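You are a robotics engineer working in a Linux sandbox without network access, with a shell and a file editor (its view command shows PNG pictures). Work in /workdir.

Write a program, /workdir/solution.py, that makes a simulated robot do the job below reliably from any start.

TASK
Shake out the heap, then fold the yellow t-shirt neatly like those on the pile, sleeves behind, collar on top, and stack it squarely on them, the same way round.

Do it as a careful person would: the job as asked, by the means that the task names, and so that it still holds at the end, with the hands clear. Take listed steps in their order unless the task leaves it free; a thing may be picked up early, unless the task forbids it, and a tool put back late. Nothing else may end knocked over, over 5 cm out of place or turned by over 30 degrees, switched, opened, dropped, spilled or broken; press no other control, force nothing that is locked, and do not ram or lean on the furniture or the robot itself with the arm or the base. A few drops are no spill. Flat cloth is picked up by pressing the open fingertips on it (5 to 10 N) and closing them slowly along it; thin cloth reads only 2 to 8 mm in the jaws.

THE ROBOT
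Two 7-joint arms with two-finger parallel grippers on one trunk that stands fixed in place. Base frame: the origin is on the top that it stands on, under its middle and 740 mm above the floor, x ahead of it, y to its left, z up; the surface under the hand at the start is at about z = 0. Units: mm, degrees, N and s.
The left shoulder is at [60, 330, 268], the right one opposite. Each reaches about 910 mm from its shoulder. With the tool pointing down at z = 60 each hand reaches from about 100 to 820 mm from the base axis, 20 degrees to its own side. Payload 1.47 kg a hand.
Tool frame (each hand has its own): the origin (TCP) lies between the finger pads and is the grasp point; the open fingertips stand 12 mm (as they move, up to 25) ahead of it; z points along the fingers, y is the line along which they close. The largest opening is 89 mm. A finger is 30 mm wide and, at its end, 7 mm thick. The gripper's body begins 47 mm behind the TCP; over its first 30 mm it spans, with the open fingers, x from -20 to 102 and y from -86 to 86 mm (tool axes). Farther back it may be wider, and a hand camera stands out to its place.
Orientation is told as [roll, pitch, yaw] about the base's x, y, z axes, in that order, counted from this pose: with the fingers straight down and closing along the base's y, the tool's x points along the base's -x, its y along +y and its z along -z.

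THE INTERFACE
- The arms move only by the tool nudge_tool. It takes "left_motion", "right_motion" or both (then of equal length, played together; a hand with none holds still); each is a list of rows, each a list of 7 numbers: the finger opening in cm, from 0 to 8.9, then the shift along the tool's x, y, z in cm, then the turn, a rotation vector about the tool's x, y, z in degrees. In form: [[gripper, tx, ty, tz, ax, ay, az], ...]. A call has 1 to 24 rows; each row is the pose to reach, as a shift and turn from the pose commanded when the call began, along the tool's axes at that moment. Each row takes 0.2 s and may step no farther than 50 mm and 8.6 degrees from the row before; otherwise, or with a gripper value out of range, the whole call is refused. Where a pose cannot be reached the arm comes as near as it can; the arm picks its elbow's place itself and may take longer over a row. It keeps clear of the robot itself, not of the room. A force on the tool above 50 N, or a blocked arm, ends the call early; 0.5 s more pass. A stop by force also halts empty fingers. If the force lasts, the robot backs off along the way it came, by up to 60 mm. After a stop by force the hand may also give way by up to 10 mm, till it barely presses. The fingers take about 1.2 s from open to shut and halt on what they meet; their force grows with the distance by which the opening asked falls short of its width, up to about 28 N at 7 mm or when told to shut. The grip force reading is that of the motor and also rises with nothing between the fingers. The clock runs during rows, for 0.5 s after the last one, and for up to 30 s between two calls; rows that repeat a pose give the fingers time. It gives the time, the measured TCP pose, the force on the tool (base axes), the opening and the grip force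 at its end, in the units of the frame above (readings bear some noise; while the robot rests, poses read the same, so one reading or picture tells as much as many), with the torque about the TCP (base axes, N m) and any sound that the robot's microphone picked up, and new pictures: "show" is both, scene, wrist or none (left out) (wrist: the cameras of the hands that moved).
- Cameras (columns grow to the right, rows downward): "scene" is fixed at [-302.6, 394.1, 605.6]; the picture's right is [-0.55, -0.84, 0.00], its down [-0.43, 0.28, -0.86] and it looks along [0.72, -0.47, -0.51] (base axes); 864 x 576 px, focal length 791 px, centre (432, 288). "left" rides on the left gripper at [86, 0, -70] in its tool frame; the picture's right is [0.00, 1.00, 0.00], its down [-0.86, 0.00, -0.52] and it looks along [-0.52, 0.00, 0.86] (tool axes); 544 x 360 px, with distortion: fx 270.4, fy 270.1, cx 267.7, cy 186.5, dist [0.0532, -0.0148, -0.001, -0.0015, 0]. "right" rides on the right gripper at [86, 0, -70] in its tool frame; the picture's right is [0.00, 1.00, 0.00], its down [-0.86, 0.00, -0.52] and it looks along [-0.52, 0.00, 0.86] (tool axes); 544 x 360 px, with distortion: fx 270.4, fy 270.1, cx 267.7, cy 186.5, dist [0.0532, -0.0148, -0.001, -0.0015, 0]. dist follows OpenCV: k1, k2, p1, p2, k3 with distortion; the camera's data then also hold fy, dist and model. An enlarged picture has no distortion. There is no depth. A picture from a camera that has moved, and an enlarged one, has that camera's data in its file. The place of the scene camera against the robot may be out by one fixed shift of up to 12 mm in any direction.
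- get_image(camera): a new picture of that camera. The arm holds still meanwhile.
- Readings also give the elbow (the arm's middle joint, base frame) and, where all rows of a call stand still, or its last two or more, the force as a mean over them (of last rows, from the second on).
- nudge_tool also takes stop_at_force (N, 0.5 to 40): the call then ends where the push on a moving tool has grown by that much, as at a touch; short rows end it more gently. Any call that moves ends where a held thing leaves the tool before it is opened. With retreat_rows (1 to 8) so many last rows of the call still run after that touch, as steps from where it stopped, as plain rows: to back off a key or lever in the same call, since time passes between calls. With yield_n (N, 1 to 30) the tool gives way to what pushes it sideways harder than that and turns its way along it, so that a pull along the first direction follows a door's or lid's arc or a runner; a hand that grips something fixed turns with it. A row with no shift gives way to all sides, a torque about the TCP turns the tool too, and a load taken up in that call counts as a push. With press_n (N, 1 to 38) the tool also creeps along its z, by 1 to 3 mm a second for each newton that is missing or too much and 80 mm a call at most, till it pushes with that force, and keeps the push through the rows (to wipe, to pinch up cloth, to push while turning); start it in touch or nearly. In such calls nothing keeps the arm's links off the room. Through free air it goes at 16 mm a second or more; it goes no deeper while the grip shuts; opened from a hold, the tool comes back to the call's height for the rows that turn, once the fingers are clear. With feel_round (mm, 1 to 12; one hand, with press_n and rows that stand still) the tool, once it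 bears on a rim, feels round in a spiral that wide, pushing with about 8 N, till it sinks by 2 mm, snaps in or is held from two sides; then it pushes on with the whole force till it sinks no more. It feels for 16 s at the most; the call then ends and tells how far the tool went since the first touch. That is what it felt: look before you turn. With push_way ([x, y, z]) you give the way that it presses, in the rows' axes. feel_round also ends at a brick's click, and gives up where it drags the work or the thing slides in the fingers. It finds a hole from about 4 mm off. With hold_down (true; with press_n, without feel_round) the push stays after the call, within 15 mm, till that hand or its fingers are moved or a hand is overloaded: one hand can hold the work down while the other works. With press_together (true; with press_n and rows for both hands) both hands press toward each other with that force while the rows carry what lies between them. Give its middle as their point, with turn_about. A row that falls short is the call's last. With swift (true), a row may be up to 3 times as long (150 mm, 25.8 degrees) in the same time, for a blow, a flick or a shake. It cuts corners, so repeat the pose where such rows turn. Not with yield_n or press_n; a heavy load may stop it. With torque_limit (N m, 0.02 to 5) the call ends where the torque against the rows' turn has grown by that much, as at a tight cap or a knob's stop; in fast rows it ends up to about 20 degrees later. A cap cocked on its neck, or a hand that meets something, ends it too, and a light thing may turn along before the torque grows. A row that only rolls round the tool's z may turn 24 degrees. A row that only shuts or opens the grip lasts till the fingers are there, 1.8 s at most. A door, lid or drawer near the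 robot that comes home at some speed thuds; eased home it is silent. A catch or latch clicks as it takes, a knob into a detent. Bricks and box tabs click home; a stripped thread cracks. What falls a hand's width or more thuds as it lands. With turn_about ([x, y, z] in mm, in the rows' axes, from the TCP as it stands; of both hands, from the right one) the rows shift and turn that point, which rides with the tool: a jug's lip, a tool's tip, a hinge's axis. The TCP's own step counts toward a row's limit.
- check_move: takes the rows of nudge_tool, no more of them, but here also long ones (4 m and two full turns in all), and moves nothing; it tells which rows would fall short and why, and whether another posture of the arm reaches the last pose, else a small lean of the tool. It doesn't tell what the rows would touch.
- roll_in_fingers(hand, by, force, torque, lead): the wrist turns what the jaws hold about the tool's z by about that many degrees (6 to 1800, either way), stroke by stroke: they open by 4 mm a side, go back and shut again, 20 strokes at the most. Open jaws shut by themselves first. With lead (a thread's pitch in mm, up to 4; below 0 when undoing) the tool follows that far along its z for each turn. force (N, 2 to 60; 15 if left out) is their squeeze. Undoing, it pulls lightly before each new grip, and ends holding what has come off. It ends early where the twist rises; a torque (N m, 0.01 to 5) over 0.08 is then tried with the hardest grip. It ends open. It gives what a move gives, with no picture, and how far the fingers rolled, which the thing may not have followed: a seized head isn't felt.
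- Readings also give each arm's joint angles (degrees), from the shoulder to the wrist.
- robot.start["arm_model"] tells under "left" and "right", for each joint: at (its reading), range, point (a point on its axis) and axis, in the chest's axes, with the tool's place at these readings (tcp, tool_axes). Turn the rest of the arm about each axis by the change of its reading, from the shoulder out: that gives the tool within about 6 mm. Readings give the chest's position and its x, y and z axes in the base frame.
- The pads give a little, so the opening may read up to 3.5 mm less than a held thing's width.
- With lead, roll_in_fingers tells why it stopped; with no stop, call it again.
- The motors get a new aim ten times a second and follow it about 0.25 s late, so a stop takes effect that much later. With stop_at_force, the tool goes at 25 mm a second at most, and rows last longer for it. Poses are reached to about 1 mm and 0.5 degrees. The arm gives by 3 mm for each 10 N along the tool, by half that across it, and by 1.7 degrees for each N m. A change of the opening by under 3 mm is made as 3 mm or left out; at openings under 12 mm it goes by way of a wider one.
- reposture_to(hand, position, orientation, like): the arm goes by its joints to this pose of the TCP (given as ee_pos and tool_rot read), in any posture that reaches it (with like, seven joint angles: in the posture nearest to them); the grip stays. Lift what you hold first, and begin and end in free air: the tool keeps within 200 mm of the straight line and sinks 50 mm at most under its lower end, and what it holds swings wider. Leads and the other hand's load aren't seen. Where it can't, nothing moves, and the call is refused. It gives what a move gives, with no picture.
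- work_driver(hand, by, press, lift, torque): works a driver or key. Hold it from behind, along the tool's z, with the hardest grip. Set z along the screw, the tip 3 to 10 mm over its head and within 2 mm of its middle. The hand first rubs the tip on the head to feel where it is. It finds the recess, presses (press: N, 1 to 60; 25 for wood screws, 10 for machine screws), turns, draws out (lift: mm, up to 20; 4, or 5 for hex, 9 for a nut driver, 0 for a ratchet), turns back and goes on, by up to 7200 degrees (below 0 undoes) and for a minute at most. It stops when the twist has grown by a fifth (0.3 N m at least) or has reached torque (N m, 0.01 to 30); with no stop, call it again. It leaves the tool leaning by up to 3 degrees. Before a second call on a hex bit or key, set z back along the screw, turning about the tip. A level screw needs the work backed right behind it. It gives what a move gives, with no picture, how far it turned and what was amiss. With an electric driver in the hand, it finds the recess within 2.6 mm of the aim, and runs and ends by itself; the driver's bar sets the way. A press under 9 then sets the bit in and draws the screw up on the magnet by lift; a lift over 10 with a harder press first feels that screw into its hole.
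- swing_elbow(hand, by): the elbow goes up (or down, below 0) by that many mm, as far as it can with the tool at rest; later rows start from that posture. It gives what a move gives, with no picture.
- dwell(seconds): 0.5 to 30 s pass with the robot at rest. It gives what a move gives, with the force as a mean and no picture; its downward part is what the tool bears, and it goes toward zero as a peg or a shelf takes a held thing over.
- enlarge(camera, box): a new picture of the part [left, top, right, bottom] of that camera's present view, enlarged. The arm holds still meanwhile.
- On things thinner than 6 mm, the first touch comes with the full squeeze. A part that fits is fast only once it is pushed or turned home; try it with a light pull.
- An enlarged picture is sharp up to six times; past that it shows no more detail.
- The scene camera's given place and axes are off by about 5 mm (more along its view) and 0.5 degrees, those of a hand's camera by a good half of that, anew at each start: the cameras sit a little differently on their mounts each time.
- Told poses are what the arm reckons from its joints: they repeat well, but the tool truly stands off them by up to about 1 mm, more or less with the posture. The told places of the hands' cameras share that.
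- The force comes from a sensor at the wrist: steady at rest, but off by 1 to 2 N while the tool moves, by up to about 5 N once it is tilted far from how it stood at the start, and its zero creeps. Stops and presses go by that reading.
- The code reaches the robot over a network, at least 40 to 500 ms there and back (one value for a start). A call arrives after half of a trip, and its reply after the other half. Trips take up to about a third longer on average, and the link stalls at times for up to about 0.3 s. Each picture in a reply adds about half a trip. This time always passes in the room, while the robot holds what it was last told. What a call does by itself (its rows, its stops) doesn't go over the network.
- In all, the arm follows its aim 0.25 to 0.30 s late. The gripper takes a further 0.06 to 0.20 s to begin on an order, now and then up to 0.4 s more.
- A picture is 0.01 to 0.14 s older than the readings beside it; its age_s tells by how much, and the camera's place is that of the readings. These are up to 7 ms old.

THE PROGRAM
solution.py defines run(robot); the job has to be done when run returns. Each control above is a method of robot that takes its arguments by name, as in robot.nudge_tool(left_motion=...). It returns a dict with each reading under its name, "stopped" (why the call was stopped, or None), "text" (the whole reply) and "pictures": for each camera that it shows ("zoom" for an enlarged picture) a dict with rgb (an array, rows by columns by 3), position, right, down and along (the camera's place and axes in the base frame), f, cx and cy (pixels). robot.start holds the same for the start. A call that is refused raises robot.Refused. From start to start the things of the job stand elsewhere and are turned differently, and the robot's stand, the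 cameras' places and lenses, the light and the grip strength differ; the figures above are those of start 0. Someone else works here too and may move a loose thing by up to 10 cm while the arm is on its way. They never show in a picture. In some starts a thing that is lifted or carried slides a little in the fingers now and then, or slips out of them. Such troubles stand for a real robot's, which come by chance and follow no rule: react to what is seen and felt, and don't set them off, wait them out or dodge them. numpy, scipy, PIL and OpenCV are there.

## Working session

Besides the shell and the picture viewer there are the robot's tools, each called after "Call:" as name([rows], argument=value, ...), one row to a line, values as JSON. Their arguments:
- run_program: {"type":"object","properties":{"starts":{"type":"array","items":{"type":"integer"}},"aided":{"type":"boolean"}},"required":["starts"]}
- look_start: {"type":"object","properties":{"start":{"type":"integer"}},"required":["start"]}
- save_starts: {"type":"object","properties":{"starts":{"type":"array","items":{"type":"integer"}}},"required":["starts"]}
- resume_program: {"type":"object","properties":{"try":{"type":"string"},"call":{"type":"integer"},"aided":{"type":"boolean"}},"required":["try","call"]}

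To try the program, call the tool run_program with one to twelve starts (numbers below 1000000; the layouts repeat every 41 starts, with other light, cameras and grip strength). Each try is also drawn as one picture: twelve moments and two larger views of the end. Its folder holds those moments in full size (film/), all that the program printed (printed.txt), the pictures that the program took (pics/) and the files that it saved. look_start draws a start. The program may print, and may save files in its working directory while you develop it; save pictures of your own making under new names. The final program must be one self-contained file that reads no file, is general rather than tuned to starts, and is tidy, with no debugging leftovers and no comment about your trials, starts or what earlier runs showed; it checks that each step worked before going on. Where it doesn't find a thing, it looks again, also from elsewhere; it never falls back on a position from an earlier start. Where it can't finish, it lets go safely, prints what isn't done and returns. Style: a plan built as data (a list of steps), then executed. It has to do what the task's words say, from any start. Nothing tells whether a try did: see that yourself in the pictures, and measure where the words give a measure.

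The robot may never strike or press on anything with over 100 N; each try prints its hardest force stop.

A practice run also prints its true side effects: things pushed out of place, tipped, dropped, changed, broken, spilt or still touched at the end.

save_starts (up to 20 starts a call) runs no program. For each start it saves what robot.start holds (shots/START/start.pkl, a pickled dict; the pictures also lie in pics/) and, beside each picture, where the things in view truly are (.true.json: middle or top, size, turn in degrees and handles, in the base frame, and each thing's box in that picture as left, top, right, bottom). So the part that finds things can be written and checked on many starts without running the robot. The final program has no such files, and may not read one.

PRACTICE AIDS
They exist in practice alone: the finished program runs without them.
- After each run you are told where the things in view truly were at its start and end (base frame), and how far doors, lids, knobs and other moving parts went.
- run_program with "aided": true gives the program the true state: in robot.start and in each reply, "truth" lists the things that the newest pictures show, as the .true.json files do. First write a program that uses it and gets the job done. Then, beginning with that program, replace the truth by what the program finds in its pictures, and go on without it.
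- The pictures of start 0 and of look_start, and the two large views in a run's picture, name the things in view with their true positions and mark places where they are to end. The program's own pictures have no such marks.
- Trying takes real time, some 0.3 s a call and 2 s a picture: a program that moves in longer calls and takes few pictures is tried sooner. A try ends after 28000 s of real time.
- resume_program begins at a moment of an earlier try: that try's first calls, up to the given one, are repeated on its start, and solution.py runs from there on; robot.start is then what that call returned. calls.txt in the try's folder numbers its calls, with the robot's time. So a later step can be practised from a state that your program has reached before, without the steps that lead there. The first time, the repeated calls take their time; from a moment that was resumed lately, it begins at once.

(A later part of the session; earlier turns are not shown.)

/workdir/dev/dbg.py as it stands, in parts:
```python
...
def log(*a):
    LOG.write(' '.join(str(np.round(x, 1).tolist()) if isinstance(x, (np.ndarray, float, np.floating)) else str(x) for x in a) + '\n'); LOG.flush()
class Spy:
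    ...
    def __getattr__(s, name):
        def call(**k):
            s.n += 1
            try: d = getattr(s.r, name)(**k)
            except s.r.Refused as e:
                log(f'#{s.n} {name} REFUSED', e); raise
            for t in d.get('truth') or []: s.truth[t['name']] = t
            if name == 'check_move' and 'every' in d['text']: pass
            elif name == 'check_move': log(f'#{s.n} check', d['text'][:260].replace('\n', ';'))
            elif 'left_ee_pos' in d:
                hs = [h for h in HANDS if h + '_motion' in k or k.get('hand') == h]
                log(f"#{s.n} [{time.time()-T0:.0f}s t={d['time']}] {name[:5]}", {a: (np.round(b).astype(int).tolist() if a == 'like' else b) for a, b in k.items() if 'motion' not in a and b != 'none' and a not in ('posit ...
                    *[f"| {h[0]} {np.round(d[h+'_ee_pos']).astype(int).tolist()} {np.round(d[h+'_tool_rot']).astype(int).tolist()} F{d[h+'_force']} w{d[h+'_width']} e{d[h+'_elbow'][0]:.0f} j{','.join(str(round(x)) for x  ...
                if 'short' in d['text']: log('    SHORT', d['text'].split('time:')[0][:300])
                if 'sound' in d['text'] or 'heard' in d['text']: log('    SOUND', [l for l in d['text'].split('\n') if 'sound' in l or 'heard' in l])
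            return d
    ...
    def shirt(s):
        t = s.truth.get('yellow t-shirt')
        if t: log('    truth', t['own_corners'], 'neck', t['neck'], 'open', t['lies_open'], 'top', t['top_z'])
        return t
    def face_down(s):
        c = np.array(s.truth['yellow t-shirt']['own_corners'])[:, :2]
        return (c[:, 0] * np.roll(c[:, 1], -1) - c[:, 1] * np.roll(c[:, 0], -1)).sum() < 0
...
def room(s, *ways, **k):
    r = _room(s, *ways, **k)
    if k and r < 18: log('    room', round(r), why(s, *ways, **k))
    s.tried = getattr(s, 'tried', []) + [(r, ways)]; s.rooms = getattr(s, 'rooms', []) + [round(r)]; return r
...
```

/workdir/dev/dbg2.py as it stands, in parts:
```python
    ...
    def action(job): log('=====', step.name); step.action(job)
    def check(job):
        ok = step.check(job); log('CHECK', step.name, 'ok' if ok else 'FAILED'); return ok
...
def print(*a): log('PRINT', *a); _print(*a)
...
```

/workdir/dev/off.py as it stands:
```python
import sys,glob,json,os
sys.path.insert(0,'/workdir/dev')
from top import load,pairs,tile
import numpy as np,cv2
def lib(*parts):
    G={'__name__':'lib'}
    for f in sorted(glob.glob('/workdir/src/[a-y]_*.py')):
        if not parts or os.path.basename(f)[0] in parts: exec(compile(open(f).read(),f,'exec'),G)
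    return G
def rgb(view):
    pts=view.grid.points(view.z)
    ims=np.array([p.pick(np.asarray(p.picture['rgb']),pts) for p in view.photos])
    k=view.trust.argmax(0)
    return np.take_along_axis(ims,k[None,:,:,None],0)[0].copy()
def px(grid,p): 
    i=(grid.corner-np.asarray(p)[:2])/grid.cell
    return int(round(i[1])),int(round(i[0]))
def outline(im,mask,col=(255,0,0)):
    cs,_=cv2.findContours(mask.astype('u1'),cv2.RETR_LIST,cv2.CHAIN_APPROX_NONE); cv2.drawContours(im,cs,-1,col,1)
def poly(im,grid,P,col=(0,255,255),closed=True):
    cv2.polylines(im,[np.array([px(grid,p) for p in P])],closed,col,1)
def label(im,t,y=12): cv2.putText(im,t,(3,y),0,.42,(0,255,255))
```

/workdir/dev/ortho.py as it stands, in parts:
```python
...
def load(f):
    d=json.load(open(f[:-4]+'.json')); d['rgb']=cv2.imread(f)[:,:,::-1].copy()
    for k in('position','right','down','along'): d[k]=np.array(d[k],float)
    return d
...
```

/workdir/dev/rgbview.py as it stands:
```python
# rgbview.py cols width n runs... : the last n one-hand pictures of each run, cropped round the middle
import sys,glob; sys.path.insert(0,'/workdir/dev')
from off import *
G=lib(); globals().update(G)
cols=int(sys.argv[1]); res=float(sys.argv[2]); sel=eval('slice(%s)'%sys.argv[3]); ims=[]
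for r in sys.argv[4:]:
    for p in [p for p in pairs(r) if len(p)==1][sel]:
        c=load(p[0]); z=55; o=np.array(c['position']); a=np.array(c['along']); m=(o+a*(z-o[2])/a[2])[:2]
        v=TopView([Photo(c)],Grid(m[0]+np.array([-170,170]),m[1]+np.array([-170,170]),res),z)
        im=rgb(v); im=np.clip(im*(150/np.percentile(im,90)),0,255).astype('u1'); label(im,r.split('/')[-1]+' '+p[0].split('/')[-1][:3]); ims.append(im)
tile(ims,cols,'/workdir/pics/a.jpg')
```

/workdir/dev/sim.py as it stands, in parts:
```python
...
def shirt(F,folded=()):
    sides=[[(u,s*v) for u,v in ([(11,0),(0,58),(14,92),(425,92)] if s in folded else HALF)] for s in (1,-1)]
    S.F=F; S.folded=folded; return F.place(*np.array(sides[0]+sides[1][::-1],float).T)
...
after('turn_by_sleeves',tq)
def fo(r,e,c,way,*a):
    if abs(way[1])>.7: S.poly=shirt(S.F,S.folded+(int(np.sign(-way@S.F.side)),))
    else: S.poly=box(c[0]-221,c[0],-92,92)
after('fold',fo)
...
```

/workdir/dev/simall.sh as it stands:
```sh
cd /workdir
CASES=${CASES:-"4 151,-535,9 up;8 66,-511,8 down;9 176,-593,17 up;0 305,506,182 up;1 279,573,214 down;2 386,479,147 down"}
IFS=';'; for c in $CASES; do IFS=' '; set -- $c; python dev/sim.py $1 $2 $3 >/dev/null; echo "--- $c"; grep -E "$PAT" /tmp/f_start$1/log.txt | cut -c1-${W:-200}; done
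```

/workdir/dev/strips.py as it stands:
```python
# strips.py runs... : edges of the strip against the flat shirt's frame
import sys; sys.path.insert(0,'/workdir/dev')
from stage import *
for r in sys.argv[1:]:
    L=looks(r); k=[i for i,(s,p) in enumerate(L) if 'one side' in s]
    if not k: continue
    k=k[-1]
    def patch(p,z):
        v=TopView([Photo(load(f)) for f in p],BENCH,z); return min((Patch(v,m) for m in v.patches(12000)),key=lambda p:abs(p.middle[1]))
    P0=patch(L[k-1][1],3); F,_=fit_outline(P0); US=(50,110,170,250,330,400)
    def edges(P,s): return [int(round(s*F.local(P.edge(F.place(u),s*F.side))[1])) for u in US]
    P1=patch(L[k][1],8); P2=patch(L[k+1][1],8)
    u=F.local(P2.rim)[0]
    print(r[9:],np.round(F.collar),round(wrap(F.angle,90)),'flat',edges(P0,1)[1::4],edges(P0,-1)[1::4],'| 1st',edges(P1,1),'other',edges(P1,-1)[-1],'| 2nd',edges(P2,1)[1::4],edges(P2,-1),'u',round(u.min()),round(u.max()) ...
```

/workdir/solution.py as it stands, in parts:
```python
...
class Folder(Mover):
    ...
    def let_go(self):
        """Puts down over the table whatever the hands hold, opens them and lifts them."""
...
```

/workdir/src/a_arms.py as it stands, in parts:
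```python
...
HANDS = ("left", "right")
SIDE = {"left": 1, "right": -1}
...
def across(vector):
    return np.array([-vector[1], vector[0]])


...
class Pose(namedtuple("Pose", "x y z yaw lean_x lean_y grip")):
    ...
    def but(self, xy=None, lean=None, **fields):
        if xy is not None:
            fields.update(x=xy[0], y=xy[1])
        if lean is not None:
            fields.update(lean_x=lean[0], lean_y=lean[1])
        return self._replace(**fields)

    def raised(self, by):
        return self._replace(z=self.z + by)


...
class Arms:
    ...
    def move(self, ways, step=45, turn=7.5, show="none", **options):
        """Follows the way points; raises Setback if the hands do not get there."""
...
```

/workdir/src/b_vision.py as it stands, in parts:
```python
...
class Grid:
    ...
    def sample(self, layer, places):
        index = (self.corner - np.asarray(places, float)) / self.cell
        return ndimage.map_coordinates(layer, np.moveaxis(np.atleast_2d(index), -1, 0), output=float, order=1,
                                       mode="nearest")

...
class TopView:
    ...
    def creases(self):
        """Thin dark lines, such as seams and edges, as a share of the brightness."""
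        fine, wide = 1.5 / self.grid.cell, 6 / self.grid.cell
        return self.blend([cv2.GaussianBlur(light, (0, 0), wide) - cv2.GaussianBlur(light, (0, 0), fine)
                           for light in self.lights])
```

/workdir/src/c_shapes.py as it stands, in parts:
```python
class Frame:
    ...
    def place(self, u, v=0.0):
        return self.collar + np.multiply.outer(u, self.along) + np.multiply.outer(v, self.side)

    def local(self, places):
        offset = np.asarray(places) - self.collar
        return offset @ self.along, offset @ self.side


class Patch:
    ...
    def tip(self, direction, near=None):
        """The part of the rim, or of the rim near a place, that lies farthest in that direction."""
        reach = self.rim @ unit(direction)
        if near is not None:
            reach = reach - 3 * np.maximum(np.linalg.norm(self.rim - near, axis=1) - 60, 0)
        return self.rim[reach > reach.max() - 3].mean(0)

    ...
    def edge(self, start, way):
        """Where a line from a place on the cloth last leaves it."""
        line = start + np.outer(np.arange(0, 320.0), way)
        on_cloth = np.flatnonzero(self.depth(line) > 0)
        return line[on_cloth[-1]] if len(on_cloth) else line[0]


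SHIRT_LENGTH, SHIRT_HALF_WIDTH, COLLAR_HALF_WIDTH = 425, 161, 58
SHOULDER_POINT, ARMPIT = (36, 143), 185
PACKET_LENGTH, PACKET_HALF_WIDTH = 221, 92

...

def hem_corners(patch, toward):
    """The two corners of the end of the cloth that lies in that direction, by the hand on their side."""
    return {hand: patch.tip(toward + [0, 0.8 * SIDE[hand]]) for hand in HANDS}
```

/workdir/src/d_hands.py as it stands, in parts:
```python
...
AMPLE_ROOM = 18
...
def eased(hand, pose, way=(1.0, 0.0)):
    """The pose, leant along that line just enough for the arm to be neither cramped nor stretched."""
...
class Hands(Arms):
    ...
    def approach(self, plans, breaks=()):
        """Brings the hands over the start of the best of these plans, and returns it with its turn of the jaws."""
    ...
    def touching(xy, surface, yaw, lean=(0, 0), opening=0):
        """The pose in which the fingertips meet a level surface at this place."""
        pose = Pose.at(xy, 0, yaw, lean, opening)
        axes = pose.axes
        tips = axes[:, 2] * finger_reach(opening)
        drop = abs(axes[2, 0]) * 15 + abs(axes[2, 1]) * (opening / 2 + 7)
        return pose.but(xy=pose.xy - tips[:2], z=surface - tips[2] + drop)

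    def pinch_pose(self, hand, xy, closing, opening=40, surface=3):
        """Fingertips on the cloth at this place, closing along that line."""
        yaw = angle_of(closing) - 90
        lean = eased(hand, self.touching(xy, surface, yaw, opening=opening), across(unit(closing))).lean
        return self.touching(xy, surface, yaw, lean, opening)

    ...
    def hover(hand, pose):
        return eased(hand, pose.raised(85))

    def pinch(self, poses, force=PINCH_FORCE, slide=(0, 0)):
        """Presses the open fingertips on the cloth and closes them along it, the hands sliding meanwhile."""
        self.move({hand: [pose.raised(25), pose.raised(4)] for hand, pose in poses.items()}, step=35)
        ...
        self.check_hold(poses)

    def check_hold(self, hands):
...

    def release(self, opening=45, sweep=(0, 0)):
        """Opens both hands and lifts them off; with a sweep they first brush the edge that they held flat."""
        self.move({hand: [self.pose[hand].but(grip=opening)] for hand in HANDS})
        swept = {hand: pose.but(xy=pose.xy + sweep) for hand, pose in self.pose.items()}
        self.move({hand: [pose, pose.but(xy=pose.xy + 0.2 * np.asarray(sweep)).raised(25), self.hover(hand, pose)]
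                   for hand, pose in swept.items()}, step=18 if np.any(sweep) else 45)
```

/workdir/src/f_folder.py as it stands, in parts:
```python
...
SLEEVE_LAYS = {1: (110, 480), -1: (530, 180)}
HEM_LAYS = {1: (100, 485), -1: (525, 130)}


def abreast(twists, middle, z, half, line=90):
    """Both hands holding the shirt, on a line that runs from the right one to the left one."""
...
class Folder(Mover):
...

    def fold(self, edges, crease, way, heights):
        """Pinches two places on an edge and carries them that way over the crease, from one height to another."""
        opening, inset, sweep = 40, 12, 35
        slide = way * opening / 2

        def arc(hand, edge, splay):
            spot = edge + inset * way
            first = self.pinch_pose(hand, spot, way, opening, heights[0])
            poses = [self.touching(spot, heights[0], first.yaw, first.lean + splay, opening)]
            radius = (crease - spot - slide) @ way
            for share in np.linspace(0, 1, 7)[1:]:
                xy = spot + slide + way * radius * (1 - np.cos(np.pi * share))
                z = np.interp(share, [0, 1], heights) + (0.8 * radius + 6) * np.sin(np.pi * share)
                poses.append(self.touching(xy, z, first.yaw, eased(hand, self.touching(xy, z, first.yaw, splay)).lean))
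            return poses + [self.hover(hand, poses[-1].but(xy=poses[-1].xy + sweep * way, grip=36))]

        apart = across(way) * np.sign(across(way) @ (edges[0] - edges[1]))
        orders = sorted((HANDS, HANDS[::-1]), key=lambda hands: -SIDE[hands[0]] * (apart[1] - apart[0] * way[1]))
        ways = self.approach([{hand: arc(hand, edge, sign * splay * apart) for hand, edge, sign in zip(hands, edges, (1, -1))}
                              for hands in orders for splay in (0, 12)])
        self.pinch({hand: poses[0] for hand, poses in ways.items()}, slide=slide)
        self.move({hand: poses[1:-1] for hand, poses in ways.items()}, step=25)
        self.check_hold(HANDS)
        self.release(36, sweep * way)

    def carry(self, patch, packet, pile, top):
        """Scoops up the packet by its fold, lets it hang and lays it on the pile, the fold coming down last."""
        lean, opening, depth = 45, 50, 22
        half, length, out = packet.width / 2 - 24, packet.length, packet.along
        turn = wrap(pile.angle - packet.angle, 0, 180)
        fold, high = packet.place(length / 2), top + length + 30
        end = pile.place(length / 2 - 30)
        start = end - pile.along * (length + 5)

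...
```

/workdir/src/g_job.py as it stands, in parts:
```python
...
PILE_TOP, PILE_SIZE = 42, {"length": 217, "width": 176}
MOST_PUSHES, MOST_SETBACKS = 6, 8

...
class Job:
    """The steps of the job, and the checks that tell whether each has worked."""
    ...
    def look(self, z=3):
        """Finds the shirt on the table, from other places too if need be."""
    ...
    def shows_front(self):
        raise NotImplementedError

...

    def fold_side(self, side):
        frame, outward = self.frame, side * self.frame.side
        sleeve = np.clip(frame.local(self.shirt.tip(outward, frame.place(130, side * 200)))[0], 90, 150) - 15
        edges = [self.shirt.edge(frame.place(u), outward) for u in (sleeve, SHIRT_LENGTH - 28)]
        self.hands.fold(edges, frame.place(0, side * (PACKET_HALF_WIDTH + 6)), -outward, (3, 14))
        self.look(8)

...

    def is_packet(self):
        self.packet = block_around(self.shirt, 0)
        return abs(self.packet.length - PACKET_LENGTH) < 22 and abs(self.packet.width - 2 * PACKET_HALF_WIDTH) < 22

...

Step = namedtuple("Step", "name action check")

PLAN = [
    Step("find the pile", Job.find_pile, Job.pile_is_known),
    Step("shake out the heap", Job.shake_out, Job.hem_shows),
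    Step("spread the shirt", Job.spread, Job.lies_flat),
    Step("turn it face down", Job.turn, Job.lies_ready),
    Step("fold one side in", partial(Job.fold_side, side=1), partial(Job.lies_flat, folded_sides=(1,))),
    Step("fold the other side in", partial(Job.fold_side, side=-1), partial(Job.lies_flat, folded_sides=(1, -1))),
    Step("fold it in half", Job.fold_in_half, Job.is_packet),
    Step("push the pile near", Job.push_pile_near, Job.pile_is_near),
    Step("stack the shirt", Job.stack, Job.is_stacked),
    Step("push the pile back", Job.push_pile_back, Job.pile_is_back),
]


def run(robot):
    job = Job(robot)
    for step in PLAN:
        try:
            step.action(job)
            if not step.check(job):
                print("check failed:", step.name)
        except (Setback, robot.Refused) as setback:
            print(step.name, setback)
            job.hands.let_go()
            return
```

```bash
cd /workdir && ls runs/032_start6 runs/032_start6/film; cat runs/032_start6/calls.txt | tail -5; python - <<'E'
import json
print(json.dumps(json.load(open('/workdir/shots/3/pics/000_scene.true.json')))[:2500])
E
ls runs/032_start6/pics | tail; ls runs | grep -v start | head
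```

```text
runs/032_start6:
calls.txt
film
film.png
log.txt
pics
printed.txt
solution.py

runs/032_start6/film:
00_0s.png
01_17s.png
02_45s.png
03_64s.png
04_83s.png
05_107s.png
06_137s.png
07_161s.png
08_193s.png
09_228s.png
10_285s.png
11_325s.png
133 314.7 s nudge_tool
134 319.2 s nudge_tool
135 321.1 s nudge_tool
136 324.0 s reposture_to
137 325.1 s nudge_tool
{"time_s": 0.0, "things": [{"name": "yellow t-shirt", "centre": [227.0, 42.0, 32.0], "corners": [[110.0, -6.0, 8.0], [183.0, -56.0, 2.0], [327.0, 113.0, 4.0], [278.0, 143.0, 4.0]], "top_z": 111.0, "own_corners": [[223.0, 121.0, 1.0], [232.0, 49.0, 1.0], [129.0, -7.0, 1.0], [304.0, 97.0, 1.0]], "lies_open": 0.2, "neck": [205.0, -42.0, 5.0], "box": [433, 368, 610, 551]}, {"name": "folded yellow t-shirt", "centre": [350.0, 562.0, 31.0], "size": [189.0, 229.0, 21.0], "yaw": -105.0, "tilt": 0, "foot_top_z": [21.0, 42.0], "box": [352, 151, 502, 224]}, {"name": "folded yellow t-shirt", "centre": [359.0, 562.0, 10.0], "size": [189.0, 229.0, 21.0], "yaw": -107.0, "tilt": 0, "foot_top_z": [-2.0, 22.0], "box": [360, 172, 503, 232]}]}
145_left.json
145_left.png
147_left.json
147_left.png
147_right.json
147_right.png
165_left.json
165_left.png
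172_left.json
172_left.png
```

```bash
cd /workdir && cp -r src /tmp/src_before_ctx5 && python - <<'E'
import re
def sub(path, a, b):
    s=open(path).read(); assert s.count(a)==1,(path,a,s.count(a)); open(path,'w').write(s.replace(a,b))

# release with room
sub('src/d_hands.py','''        swept = {hand: pose.but(xy=pose.xy + sweep) for hand, pose in self.pose.items()}
        self.move({hand: [pose, pose.but(xy=pose.xy + 0.2 * np.asarray(sweep)).raised(25), self.hover(hand, pose)]
                   for hand, pose in swept.items()}, step=18 if np.any(sweep) else 45)''',
'''        swept = {hand: pose.but(xy=pose.xy + sweep) for hand, pose in self.pose.items()}
        options = [{hand: [pose, pose.but(xy=pose.xy + 0.2 * np.asarray(sweep)).raised(25),
                           self.hover(hand, pose.but(xy=pose.xy + [3 * ahead, 0], lean=pose.lean + [ahead, 0]))]
                    for hand, pose in swept.items()} for ahead in (0, 10, 20)]
        self.move(max(options, key=lambda ways: min(self.room(ways), AMPLE_ROOM)), step=18 if np.any(sweep) else 45)''')

s=open('src/f_folder.py').read()
i=s.index('    def fold(self'); j=s.index('    def carry(self')
s=s[:i]+'''    def fold(self, flaps, way, surface, draw=0):
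        """Pinches two places on an edge, draws the cloth back that far and carries them that way over their creases."""
        opening, inset, sweep = 40, 12, 35
        slide = way * opening / 2

        def arc(hand, flap, splay):
            spot = flap.edge + inset * way
            first = self.pinch_pose(hand, spot, way, opening, surface)
            poses = [self.touching(spot, surface, first.yaw, first.lean + splay, opening)]
            radius = (flap.crease - spot - slide) @ way
            for share in np.linspace(0, 1, 7):
                xy = spot + slide + way * (radius * (1 - np.cos(np.pi * share)) - draw)
                z = surface + share * (flap.landing - surface) + (0.8 * radius + 6) * np.sin(np.pi * share)
                poses.append(self.touching(xy, z, first.yaw, eased(hand, self.touching(xy, z, first.yaw, splay)).lean))
            return poses + [self.hover(hand, poses[-1].but(xy=poses[-1].xy + sweep * way, grip=36))]

        apart = across(way) * np.sign(across(way) @ (flaps[0].edge - flaps[1].edge))
        orders = sorted((HANDS, HANDS[::-1]), key=lambda hands: -SIDE[hands[0]] * (apart[1] - apart[0] * way[1]))
        ways = self.approach([{hand: arc(hand, flap, sign * splay * apart) for hand, flap, sign in zip(hands, flaps, (1, -1))}
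                              for hands in orders for splay in (0, 12)])
        self.pinch({hand: poses[0] for hand, poses in ways.items()}, slide=slide)
        self.move({hand: poses[1 if draw else 2:-1] for hand, poses in ways.items()}, step=25)
        self.check_hold(HANDS)
        self.release(36, sweep * way)

'''+s[j:]
s=s.replace('''HEM_LAYS = {1: (100, 485), -1: (525, 130)}
''','''HEM_LAYS = {1: (100, 485), -1: (525, 130)}

Flap = namedtuple("Flap", "edge crease landing")
''')
open('src/f_folder.py','w').write(s)

sub('src/c_shapes.py','PACKET_LENGTH, PACKET_HALF_WIDTH = 221, 92','PACKET_LENGTH, PACKET_HALF_WIDTH = 224, 92')
sub('src/c_shapes.py','''def hem_corners(''','''def front_neckline(patch, frame):
    """How dark the strongest line is that runs where the low neckline of the front would."""
    lines, v = patch.view.creases(), np.linspace(-40, 40, 33)
    return max(np.median(patch.grid.sample(lines, frame.place(u - 0.014 * v**2, v + shift)))
               for u in range(58, 84, 2) for shift in range(-10, 11, 2))


def hem_corners(''')

sub('src/g_job.py','        raise NotImplementedError','        return front_neckline(self.shirt, self.frame) > 0.018')
s=open('src/g_job.py').read()
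i=s.index('    def fold_side(self'); j=s.index('    def is_packet(self')
s=s[:i]+'''    def fold_side(self, side, sleeve_landing):
        frame, outward = self.frame, side * self.frame.side
        sleeve = np.clip(frame.local(self.shirt.tip(outward, frame.place(130, side * 200)))[0], 90, 150) - 15
        flaps = [Flap(self.shirt.edge(frame.place(u), outward), frame.place(u, side * (PACKET_HALF_WIDTH + bend)), landing)
                 for u, bend, landing in ((sleeve, 9, sleeve_landing), (SHIRT_LENGTH - 28, 6, 14))]
        self.hands.fold(flaps, -outward, 3)
        self.look(8)

    def fold_in_half(self):
        """Folds the far end over toward the robot, so that the collar's half has the packet's length."""
        frame = self.frame
        way = frame.along * self.collar_side
        crease = frame.place(frame.local(self.shirt.tip(-frame.along))[0] + PACKET_LENGTH + 8) - 5 * way
        flaps = [Flap(self.shirt.edge(frame.place(200, v), -way), crease, 26) for v in (72, -72)]
        self.hands.fold(flaps, way, 8, np.clip(HALF_FOLD_X - crease[0], 0, 60))
        self.look(22)

'''+s[j:]
s=s.replace('''MOST_PUSHES, MOST''','''HALF_FOLD_X = 342
MOST_PUSHES, MOST''')
s=s.replace('partial(Job.fold_side, side=1)','partial(Job.fold_side, side=1, sleeve_landing=16)').replace('partial(Job.fold_side, side=-1)','partial(Job.fold_side, side=-1, sleeve_landing=28)')
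open('src/g_job.py','w').write(s)

sub('dev/sim.py','''def fo(r,e,c,way,*a):''','''def fo(r,fl,way,surface,draw=0):
    c=fl[0].crease-draw*way+13*way''')
sub('dev/sim.py','c[0]-221','c[0]-224')
sub('dev/dbg.py','''                if 'short' in d['text']''','''                hp = [l for l in d['text'].split('\\n') if 'hardest' in l]
                if hp and hp != getattr(s, 'hp', None): s.hp = hp; log('    HARDEST', hp)
                if 'short' in d['text']''')
sub('dev/dbg.py','''        if t: log('    truth', t['own_corners'],''','''        if t: log('    truth', t['own_corners'], 'box', t['corners'],''')
E
cat > dev/aid1.py <<'E'

_neck = front_neckline
def front_neckline(p, f):
    r = _neck(p, f); log('NECK', r * 1000); return r
_front = Job.shows_front
def shows_front(j):
    r = _front(j); R = j.hands.robot
    log('FACE', ('up' if r else 'down') if not R.truth else 'down' if R.face_down() else 'up', j.frame.collar, j.frame.angle, 'seen', r)
    return r
Job.shows_front = shows_front
E
time PAT='why|PRINT|FAILED|room |Error|END|Traceback' bash dev/simall.sh
```

```text
--- 4 151,-535,9 up
    room 18 []
    room 18 []
END
--- 8 66,-511,8 down
    room -23 [(0, 'right', 'rear', -23, [4, 0], [-91, -532, 21, -352, 0, 0, 67], [-119, -12, -9, 173, -6, 19, 49])]
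    swing room -23 [-101.0, -24.0, 0.0, 111.0, 7.0, 120.0, -165.0] [-119.0, -26.0, -0.0, 152.0, -9.0, 70.0, 57.0]
    room 18 []
END
--- 9 176,-593,17 up
    room 4 [(0, 'right', 'rear', 4, [18, 13], [213, -464, 97, -85, 14, -7, 69], [-2, -36, -39, 165, -26, 64, -112])]
END
--- 0 305,506,182 up
END
--- 1 279,573,214 down
END
--- 2 386,479,147 down
END
real	0m42.968s
user	0m42.804s
sys	0m0.603s
```

```bash
cd /workdir && python - <<'E'
s=open('src/g_job.py').read()
i=s.index('Step = namedtuple')
s=s[:i]+'''Step = namedtuple("Step", "name action check")

PLAN = [
    Step("find the pile", Job.find_pile, Job.pile_is_known),
    Step("shake out the heap", Job.shake_out, Job.hem_shows),
    Step("spread the shirt", Job.spread, Job.lies_flat),
    Step("turn it face down", Job.turn, Job.lies_ready),
    Step("fold one side in", partial(Job.fold_side, side=1, sleeve_landing=16), partial(Job.lies_flat, folded_sides=(1,))),
    Step("fold the other side in", partial(Job.fold_side, side=-1, sleeve_landing=28), partial(Job.lies_flat, folded_sides=(1, -1))),
    Step("fold it in half", Job.fold_in_half, Job.is_packet),
    Step("push the pile near", Job.push_pile_near, Job.pile_is_near),
    Step("stack the shirt", Job.stack, Job.is_stacked),
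    Step("push the pile back", Job.push_pile_back, Job.pile_is_back),
]


def run(robot):
    job = Job(robot)
    for step in PLAN:
        try:
            step.action(job)
            if not step.check(job):
                print("check failed:", step.name)
        except (Setback, robot.Refused) as setback:
            print(step.name, setback)
            job.hands.let_go()
            return
'''
open('src/g_job.py','w').write(s)
E
cat src/[a-y]_*.py dev/dbg.py dev/dbg2.py dev/aid1.py > solution.py; python -c "import ast;ast.parse(open('/workdir/solution.py').read())"
```

```text
(no output)
```

Call:
run_program(starts=[0,3,5,7,12,21,4,8,9,16,26,29], aided=true)

```text
start 0: the program ran to its end; ended at 325 s after 134 calls; force stops 0; side effects: none; picture: runs/035_start0/film.png
truly, at the start (base frame, mm): yellow t-shirt middle [227.0, 42.0, 32.0], its own corners (two of the hem, then the upper outer ends) [[223.0, 121.0, 1.0], [232.0, 49.0, 1.0], [129.0, -7.0, 1.0], [304.0, 97.0, 1.0]], the middle of its top edge [205.0, -42.0, 5.0], 20% lying open; folded yellow t-shirt middle [305.0, 506.0, 31.0], turned -88.0 degrees; folded yellow t-shirt middle [315.0, 511.0, 10.0], turned -91.0 degrees
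truly, at the end (base frame, mm): yellow t-shirt middle [292.0, 511.0, 56.0], its own corners (two of the hem, then the upper outer ends) [[343.0, 572.0, 47.0], [341.0, 465.0, 46.0], [315.0, 484.0, 58.0], [302.0, 560.0, 57.0]], the middle of its top edge [432.0, 524.0, 33.0], 31% lying open; folded yellow t-shirt middle [312.0, 506.0, 31.0], turned -85.0 degrees

start 3: the program ran to its end; ended at 316 s after 135 calls; force stops 0; side effects: none; picture: runs/035_start3/film.png
truly, at the start (base frame, mm): yellow t-shirt middle [227.0, 42.0, 32.0], its own corners (two of the hem, then the upper outer ends) [[223.0, 121.0, 1.0], [232.0, 49.0, 1.0], [129.0, -7.0, 1.0], [304.0, 97.0, 1.0]], the middle of its top edge [205.0, -42.0, 5.0], 20% lying open; folded yellow t-shirt middle [350.0, 562.0, 31.0], turned -105.0 degrees; folded yellow t-shirt middle [359.0, 562.0, 10.0], turned -107.0 degrees
truly, at the end (base frame, mm): yellow t-shirt middle [355.0, 579.0, 54.0], its own corners (two of the hem, then the upper outer ends) [[402.0, 615.0, 45.0], [393.0, 512.0, 44.0], [408.0, 572.0, 56.0], [404.0, 604.0, 56.0]], the middle of its top edge [469.0, 551.0, 12.0], 32% lying open; folded yellow t-shirt middle [345.0, 569.0, 31.0], turned -102.0 degrees; folded yellow t-shirt middle [354.0, 560.0, 10.0], turned -103.0 degrees

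start 5: the program ran to its end; ended at 393 s after 168 calls; force stops 0; side effects: none; picture: runs/035_start5/film.png
truly, at the start (base frame, mm): yellow t-shirt middle [209.0, 48.0, 32.0], its own corners (two of the hem, then the upper outer ends) [[213.0, -31.0, 1.0], [204.0, 41.0, 1.0], [307.0, 97.0, 1.0], [132.0, -7.0, 1.0]], the middle of its top edge [231.0, 132.0, 5.0], 21% lying open
truly, at the end (base frame, mm): yellow t-shirt middle [336.0, 554.0, 56.0], its own corners (two of the hem, then the upper outer ends) [[345.0, 639.0, 49.0], [404.0, 531.0, 43.0], [400.0, 541.0, 43.0], [348.0, 595.0, 56.0]], the middle of its top edge [436.0, 625.0, 18.0], 31% lying open
push the pile back the left hand did not reach its place

start 7: the program ran to its end; ended at 291 s after 125 calls; force stops 1, the hardest at 51 N; side effects: tee pile was pushed out of place; picture: runs/035_start7/film.png
truly, at the start (base frame, mm): yellow t-shirt middle [209.0, 48.0, 32.0], its own corners (two of the hem, then the upper outer ends) [[213.0, -31.0, 1.0], [204.0, 41.0, 1.0], [307.0, 98.0, 1.0], [132.0, -7.0, 1.0]], the middle of its top edge [231.0, 132.0, 5.0], 21% lying open; folded yellow t-shirt middle [279.0, 479.0, 31.0], turned -108.0 degrees
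truly, at the end (base frame, mm): yellow t-shirt middle [222.0, 9.0, 13.0], its own corners (two of the hem, then the upper outer ends) [[135.0, 61.0, 25.0], [147.0, -39.0, 37.0], [202.0, -40.0, 15.0], [213.0, 36.0, 20.0]], the middle of its top edge [101.0, 11.0, 2.0], 30% lying open; folded yellow t-shirt middle [246.0, 442.0, 31.0], turned -102.0 degrees; folded yellow t-shirt middle [235.0, 415.0, 10.0], turned -78.0 degrees
push the pile near stopped in row 11 (left hand): the force on the tool passed its limit at 51 N (the readings are from after the stop); the commanded pose is now the measured one

start 12: the program ran to its end; ended at 280 s after 131 calls; force stops 0; side effects: none; picture: runs/035_start12/film.png
truly, at the start (base frame, mm): yellow t-shirt middle [227.0, 42.0, 32.0], its own corners (two of the hem, then the upper outer ends) [[223.0, 121.0, 1.0], [232.0, 49.0, 1.0], [129.0, -7.0, 1.0], [304.0, 97.0, 1.0]], the middle of its top edge [205.0, -42.0, 5.0], 20% lying open; folded yellow t-shirt middle [386.0, 494.0, 31.0], turned -123.0 degrees; folded yellow t-shirt middle [394.0, 496.0, 10.0], turned -125.0 degrees
truly, at the end (base frame, mm): yellow t-shirt middle [382.0, 498.0, 55.0], its own corners (two of the hem, then the upper outer ends) [[464.0, 535.0, 44.0], [391.0, 443.0, 48.0], [413.0, 442.0, 57.0], [399.0, 520.0, 52.0]], the middle of its top edge [514.0, 449.0, 31.0], 34% lying open; folded yellow t-shirt middle [393.0, 486.0, 31.0], turned -121.0 degrees; folded yellow t-shirt middle [399.0, 484.0, 10.0], turned -121.0 degrees

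start 21: the program ran to its end; ended at 376 s after 164 calls; force stops 0; side effects: none; picture: runs/035_start21/film.png
truly, at the start (base frame, mm): yellow t-shirt middle [209.0, 48.0, 32.0], its own corners (two of the hem, then the upper outer ends) [[213.0, -31.0, 1.0], [204.0, 41.0, 1.0], [307.0, 98.0, 1.0], [132.0, -7.0, 1.0]], the middle of its top edge [231.0, 132.0, 5.0], 21% lying open; folded yellow t-shirt middle [289.0, 501.0, 31.0], turned -117.0 degrees; folded yellow t-shirt middle [298.0, 505.0, 10.0], turned -120.0 degrees
truly, at the end (base frame, mm): yellow t-shirt middle [280.0, 515.0, 55.0], its own corners (two of the hem, then the upper outer ends) [[351.0, 533.0, 51.0], [293.0, 460.0, 46.0], [292.0, 451.0, 54.0], [316.0, 532.0, 48.0]], the middle of its top edge [402.0, 456.0, 29.0], 31% lying open; folded yellow t-shirt middle [290.0, 501.0, 31.0], turned -116.0 degrees; folded yellow t-shirt middle [292.0, 503.0, 10.0], turned -116.0 degrees

start 4: the program ran to its end; ended at 312 s after 120 calls; force stops 0; side effects: none; picture: runs/035_start4/film.png
truly, at the start (base frame, mm): yellow t-shirt middle [223.0, 8.0, 32.0], its own corners (two of the hem, then the upper outer ends) [[227.0, -71.0, 1.0], [218.0, 1.0, 1.0], [321.0, 57.0, 1.0], [146.0, -47.0, 1.0]], the middle of its top edge [245.0, 92.0, 5.0], 20% lying open
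truly, at the end (base frame, mm): yellow t-shirt middle [158.0, -554.0, 55.0], its own corners (two of the hem, then the upper outer ends) [[66.0, -617.0, 53.0], [57.0, -527.0, 52.0], [134.0, -512.0, 57.0], [146.0, -611.0, 50.0]], the middle of its top edge [54.0, -580.0, 47.0], 27% lying open; folded yellow t-shirt middle [152.0, -551.0, 31.0], turned 96.0 degrees; folded yellow t-shirt middle [146.0, -556.0, 10.0], turned 96.0 degrees

start 8: the program ran to its end; ended at 343 s after 153 calls; force stops 0; side effects: none; picture: runs/035_start8/film.png
truly, at the start (base frame, mm): yellow t-shirt middle [241.0, 2.0, 32.0], its own corners (two of the hem, then the upper outer ends) [[237.0, 81.0, 1.0], [246.0, 9.0, 1.0], [143.0, -47.0, 1.0], [318.0, 57.0, 1.0]], the middle of its top edge [219.0, -82.0, 5.0], 21% lying open
truly, at the end (base frame, mm): yellow t-shirt middle [89.0, -523.0, 54.0], its own corners (two of the hem, then the upper outer ends) [[9.0, -577.0, 56.0], [11.0, -488.0, 52.0], [73.0, -489.0, 54.0], [50.0, -527.0, 62.0]], the middle of its top edge [-27.0, -535.0, 43.0], 30% lying open; folded yellow t-shirt middle [71.0, -526.0, 31.0], turned 98.0 degrees; folded yellow t-shirt middle [64.0, -530.0, 10.0], turned 96.0 degrees

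start 9: the program ran to its end; ended at 381 s after 154 calls; force stops 0; side effects: none; picture: runs/035_start9/film.png
truly, at the start (base frame, mm): yellow t-shirt middle [241.0, 2.0, 32.0], its own corners (two of the hem, then the upper outer ends) [[237.0, 81.0, 1.0], [246.0, 9.0, 1.0], [143.0, -47.0, 1.0], [318.0, 57.0, 1.0]], the middle of its top edge [219.0, -82.0, 5.0], 21% lying open
truly, at the end (base frame, mm): yellow t-shirt middle [126.0, -587.0, 55.0], its own corners (two of the hem, then the upper outer ends) [[50.0, -613.0, 49.0], [68.0, -529.0, 53.0], [110.0, -554.0, 53.0], [98.0, -599.0, 67.0]], the middle of its top edge [18.0, -561.0, 43.0], 30% lying open; folded yellow t-shirt middle [114.0, -576.0, 31.0], turned 77.0 degrees; folded yellow t-shirt middle [110.0, -570.0, 10.0], turned 76.0 degrees

start 16: the program ran to its end; ended at 409 s after 158 calls; force stops 0; side effects: none; picture: runs/035_start16/film.png
truly, at the start (base frame, mm): yellow t-shirt middle [241.0, 2.0, 32.0], its own corners (two of the hem, then the upper outer ends) [[237.0, 81.0, 1.0], [246.0, 9.0, 1.0], [143.0, -47.0, 1.0], [318.0, 57.0, 1.0]], the middle of its top edge [219.0, -82.0, 5.0], 21% lying open
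truly, at the end (base frame, mm): yellow t-shirt middle [92.0, -536.0, 53.0], its own corners (two of the hem, then the upper outer ends) [[-2.0, -557.0, 45.0], [57.0, -448.0, 54.0], [78.0, -455.0, 55.0], [14.0, -519.0, 46.0]], the middle of its top edge [-22.0, -484.0, 43.0], 32% lying open; folded yellow t-shirt middle [86.0, -520.0, 31.0], turned 69.0 degrees; folded yellow t-shirt middle [79.0, -527.0, 10.0], turned 69.0 degrees

start 26: the program ran to its end; ended at 293 s after 116 calls; force stops 0; side effects: none; picture: runs/035_start26/film.png
truly, at the start (base frame, mm): yellow t-shirt middle [223.0, 8.0, 32.0], its own corners (two of the hem, then the upper outer ends) [[227.0, -71.0, 1.0], [218.0, 1.0, 1.0], [321.0, 57.0, 1.0], [146.0, -47.0, 1.0]], the middle of its top edge [245.0, 92.0, 5.0], 20% lying open
truly, at the end (base frame, mm): yellow t-shirt middle [172.0, -599.0, 55.0], its own corners (two of the hem, then the upper outer ends) [[105.0, -693.0, 50.0], [85.0, -578.0, 53.0], [147.0, -574.0, 58.0], [153.0, -624.0, 56.0]], the middle of its top edge [61.0, -628.0, 43.0], 30% lying open; folded yellow t-shirt middle [160.0, -600.0, 31.0], turned 108.0 degrees; folded yellow t-shirt middle [154.0, -604.0, 10.0], turned 106.0 degrees

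start 29: the program ran to its end; ended at 278 s after 116 calls; force stops 0; side effects: none; picture: runs/035_start29/film.png
truly, at the start (base frame, mm): yellow t-shirt middle [223.0, 8.0, 32.0], its own corners (two of the hem, then the upper outer ends) [[227.0, -71.0, 1.0], [218.0, 1.0, 1.0], [321.0, 57.0, 1.0], [146.0, -47.0, 1.0]], the middle of its top edge [245.0, 92.0, 5.0], 20% lying open
truly, at the end (base frame, mm): yellow t-shirt middle [101.0, -589.0, 54.0], its own corners (two of the hem, then the upper outer ends) [[2.0, -614.0, 54.0], [25.0, -524.0, 50.0], [100.0, -543.0, 54.0], [74.0, -603.0, 53.0]], the middle of its top edge [-5.0, -556.0, 43.0], 29% lying open; folded yellow t-shirt middle [95.0, -588.0, 31.0], turned 76.0 degrees; folded yellow t-shirt middle [91.0, -583.0, 10.0], turned 75.0 degrees
```

```bash
cd /workdir; for r in runs/035_*; do echo "== $r"; grep -E "FAILED|PRINT|HARDEST|NECK|FACE|SHORT|STOP [^t]|Traceback" $r/log.txt | cut -c1-200 | uniq; done; python dev/strips.py runs/035_*; python dev/rgbview.py 4 0.8 " -1,None" runs/035_*
```

```text
== runs/035_start0
#17 [201s t=36.4] nudge {'stop_at_force': 2} STOP stopped in row 7 (left hand): the force on the tool changed by as much as was asked; the commanded pose now lies on the row's line, as far along as th
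NECK 29.2
FACE up [532.5, -1.6] 179.6 seen True
#44 [666s t=101.3] nudge {'stop_at_force': 2} STOP stopped in row 5 (left hand): the force on the tool changed by as much as was asked; the commanded pose now lies on the row's line, as far along as t
NECK 4.4
FACE down [112.8, -18.6] 1.9 seen False
== runs/035_start12
#16 [143s t=29.3] nudge {'stop_at_force': 2} STOP stopped in row 7 (right hand): the force on the tool changed by as much as was asked; the commanded pose now lies on the row's line, as far along as t
NECK 48.4
FACE up [531.5, 1.6] 180.2 seen True
#44 [575s t=91.5] nudge {'stop_at_force': 2} STOP stopped in row 4 (left hand): the force on the tool changed by as much as was asked; the commanded pose now lies on the row's line, as far along as th
NECK 3.2
FACE down [85.2, -10.7] 1.5 seen False
== runs/035_start16
#16 [160s t=35.3] nudge {'stop_at_force': 2} STOP stopped in row 7 (right hand): the force on the tool changed by as much as was asked; the commanded pose now lies on the row's line, as far along as t
NECK 52.2
FACE up [527.6, -0.4] 180.1 seen True
#55 [927s t=139.4] nudge {'stop_at_force': 2} STOP stopped in row 6 (left hand): the force on the tool changed by as much as was asked; the commanded pose now lies on the row's line, as far along as t
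NECK 7.4
FACE down [521.9, 2.7] 180.1 seen False
== runs/035_start21
#16 [149s t=30.2] nudge {'stop_at_force': 2} STOP stopped in row 7 (left hand): the force on the tool changed by as much as was asked; the commanded pose now lies on the row's line, as far along as th
NECK 3.2
FACE down [527.4, -0.8] 180.6 seen False
#55 [787s t=120.6] nudge {'stop_at_force': 2} STOP stopped in row 5 (left hand): the force on the tool changed by as much as was asked; the commanded pose now lies on the row's line, as far along as t
NECK 5.7
FACE down [84.5, -13.2] 2.3 seen False
== runs/035_start26
#16 [133s t=34.1] nudge {'stop_at_force': 2} STOP stopped in row 6 (right hand): the force on the tool changed by as much as was asked; the commanded pose now lies on the row's line, as far along as t
NECK 5.3
FACE down [527.2, -9.1] 179.7 seen False
NECK 5.3
FACE down [527.2, -9.1] 179.7 seen False
== runs/035_start29
#16 [202s t=34.5] nudge {'stop_at_force': 2} STOP stopped in row 6 (right hand): the force on the tool changed by as much as was asked; the commanded pose now lies on the row's line, as far along as t
NECK 6.2
FACE down [526.8, -0.8] 180.4 seen False
NECK 6.2
FACE down [526.8, -0.8] 180.4 seen False
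== runs/035_start3
#17 [196s t=36.1] nudge {'stop_at_force': 2} STOP stopped in row 7 (right hand): the force on the tool changed by as much as was asked; the commanded pose now lies on the row's line, as far along as t
NECK 26.5
FACE up [531.9, -5.4] 179.0 seen True
#45 [598s t=102.5] nudge {'stop_at_force': 2} STOP stopped in row 4 (left hand): the force on the tool changed by as much as was asked; the commanded pose now lies on the row's line, as far along as t
NECK 2.8
FACE down [82.4, -11.5] 0.9 seen False
== runs/035_start4
#17 [159s t=35.1] nudge {'stop_at_force': 2} STOP stopped in row 6 (left hand): the force on the tool changed by as much as was asked; the commanded pose now lies on the row's line, as far along as th
NECK 8.4
FACE down [529.5, -1.3] 179.8 seen False
NECK 8.4
FACE down [529.5, -1.3] 179.8 seen False
== runs/035_start5
#17 [192s t=33.7] nudge {'stop_at_force': 2} STOP stopped in row 7 (right hand): the force on the tool changed by as much as was asked; the commanded pose now lies on the row's line, as far along as t
NECK 4.0
FACE down [529.7, -1.9] 180.5 seen False
#56 [842s t=120.1] nudge {'stop_at_force': 2} STOP stopped in row 5 (right hand): the force on the tool changed by as much as was asked; the commanded pose now lies on the row's line, as far along as 
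NECK 5.1
FACE down [81.9, -16.4] 2.0 seen False
    SHORT 
PRINT push the pile back the left hand did not reach its place
== runs/035_start7
#18 [205s t=36.9] nudge {'stop_at_force': 2} STOP stopped in row 6 (right hand): the force on the tool changed by as much as was asked; the commanded pose now lies on the row's line, as far along as t
NECK 5.6
FACE down [526.0, -17.7] 178.8 seen False
#56 [953s t=130.1] nudge {'stop_at_force': 2} STOP stopped in row 5 (right hand): the force on the tool changed by as much as was asked; the commanded pose now lies on the row's line, as far along as 
NECK 6.9
FACE down [81.8, 8.2] -0.3 seen False
#123 [1608s t=287.3] nudge  STOP stopped in row 11 (left hand): the force on the tool passed its limit at 51 N (the readings are from after the stop); the commanded pose is now the measured one | l [1
    HARDEST ['stops so far: 1, the hardest at 51 N']
PRINT push the pile near stopped in row 11 (left hand): the force on the tool passed its limit at 51 N (the readings are from after the stop); the commanded pose is now the measured one
== runs/035_start8
#16 [208s t=33.1] nudge {'stop_at_force': 2} STOP stopped in row 7 (left hand): the force on the tool changed by as much as was asked; the commanded pose now lies on the row's line, as far along as th
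NECK 45.7
FACE up [531.5, -2.6] 179.6 seen True
#55 [866s t=117.7] nudge {'stop_at_force': 2} STOP stopped in row 5 (left hand): the force on the tool changed by as much as was asked; the commanded pose now lies on the row's line, as far along as t
NECK 8.0
FACE down [524.2, 3.4] 180.0 seen False
== runs/035_start9
#17 [205s t=36.8] nudge {'stop_at_force': 2} STOP stopped in row 7 (left hand): the force on the tool changed by as much as was asked; the commanded pose now lies on the row's line, as far along as th
NECK 49.0
FACE up [528.5, -6.5] 178.9 seen True
#57 [981s t=137.2] nudge {'stop_at_force': 2} STOP stopped in row 5 (right hand): the force on the tool changed by as much as was asked; the commanded pose now lies on the row's line, as far along as 
NECK 7.9
FACE down [523.6, 8.8] 181.2 seen False
start0 [113. -19.] 2 flat [198, 156] [180, 157] | 1st [100, 98, 96, 95, 89, 93] other 157 | 2nd [96, 93] [82, 84, 85, 90, 99, 101] u -6 433
start12 [ 85. -11.] 2 flat [196, 157] [178, 159] | 1st [91, 91, 89, 88, 86, 80] other 158 | 2nd [91, 84] [97, 100, 102, 106, 105, 95] u 0 437
start16 [522.   3.] 180 flat [233, 166] [224, 162] | 1st [96, 93, 91, 94, 92, 89] other 160 | 2nd [93, 91] [88, 94, 95, 98, 99, 97] u 4 434
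start21 [ 85. -13.] 2 flat [200, 159] [197, 162] | 1st [87, 87, 86, 87, 90, 87] other 161 | 2nd [87, 89] [96, 95, 93, 92, 90, 80] u 4 434
start26 [527.  -9.] 180 flat [227, 157] [190, 162] | 1st [98, 97, 97, 100, 99, 91] other 162 | 2nd [97, 92] [78, 81, 83, 89, 92, 91] u 5 436
start29 [527.  -1.] 180 flat [211, 160] [198, 161] | 1st [94, 93, 91, 94, 93, 94] other 159 | 2nd [92, 95] [87, 87, 88, 90, 92, 93] u 4 430
start3 [ 82. -12.] 1 flat [220, 169] [211, 159] | 1st [91, 90, 90, 95, 97, 100] other 157 | 2nd [90, 97] [96, 95, 95, 96, 88, 75] u 2 436
start4 [529.  -1.] 180 flat [190, 158] [199, 156] | 1st [86, 86, 83, 85, 85, 80] other 156 | 2nd [86, 81] [85, 87, 88, 91, 89, 84] u 3 434
start5 [ 82. -16.] 2 flat [197, 160] [198, 152] | 1st [90, 91, 89, 90, 93, 90] other 151 | 2nd [91, 94] [85, 87, 87, 87, 87, 77] u 1 434
start7 [82.  8.] 0 flat [201, 161] [191, 165] | 1st [94, 92, 87, 91, 93, 95] other 162 | 2nd [92, 93] [88, 90, 90, 94, 97, 97] u 0 435
start8 [524.   3.] 180 flat [227, 156] [193, 158] | 1st [103, 98, 97, 98, 96, 93] other 156 | 2nd [100, 92] [72, 76, 78, 81, 81, 87] u 2 434
start9 [524.   9.] 181 flat [207, 160] [191, 159] | 1st [97, 97, 96, 97, 95, 89] other 157 | 2nd [98, 91] [74, 78, 81, 85, 91, 94] u 3 427
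```

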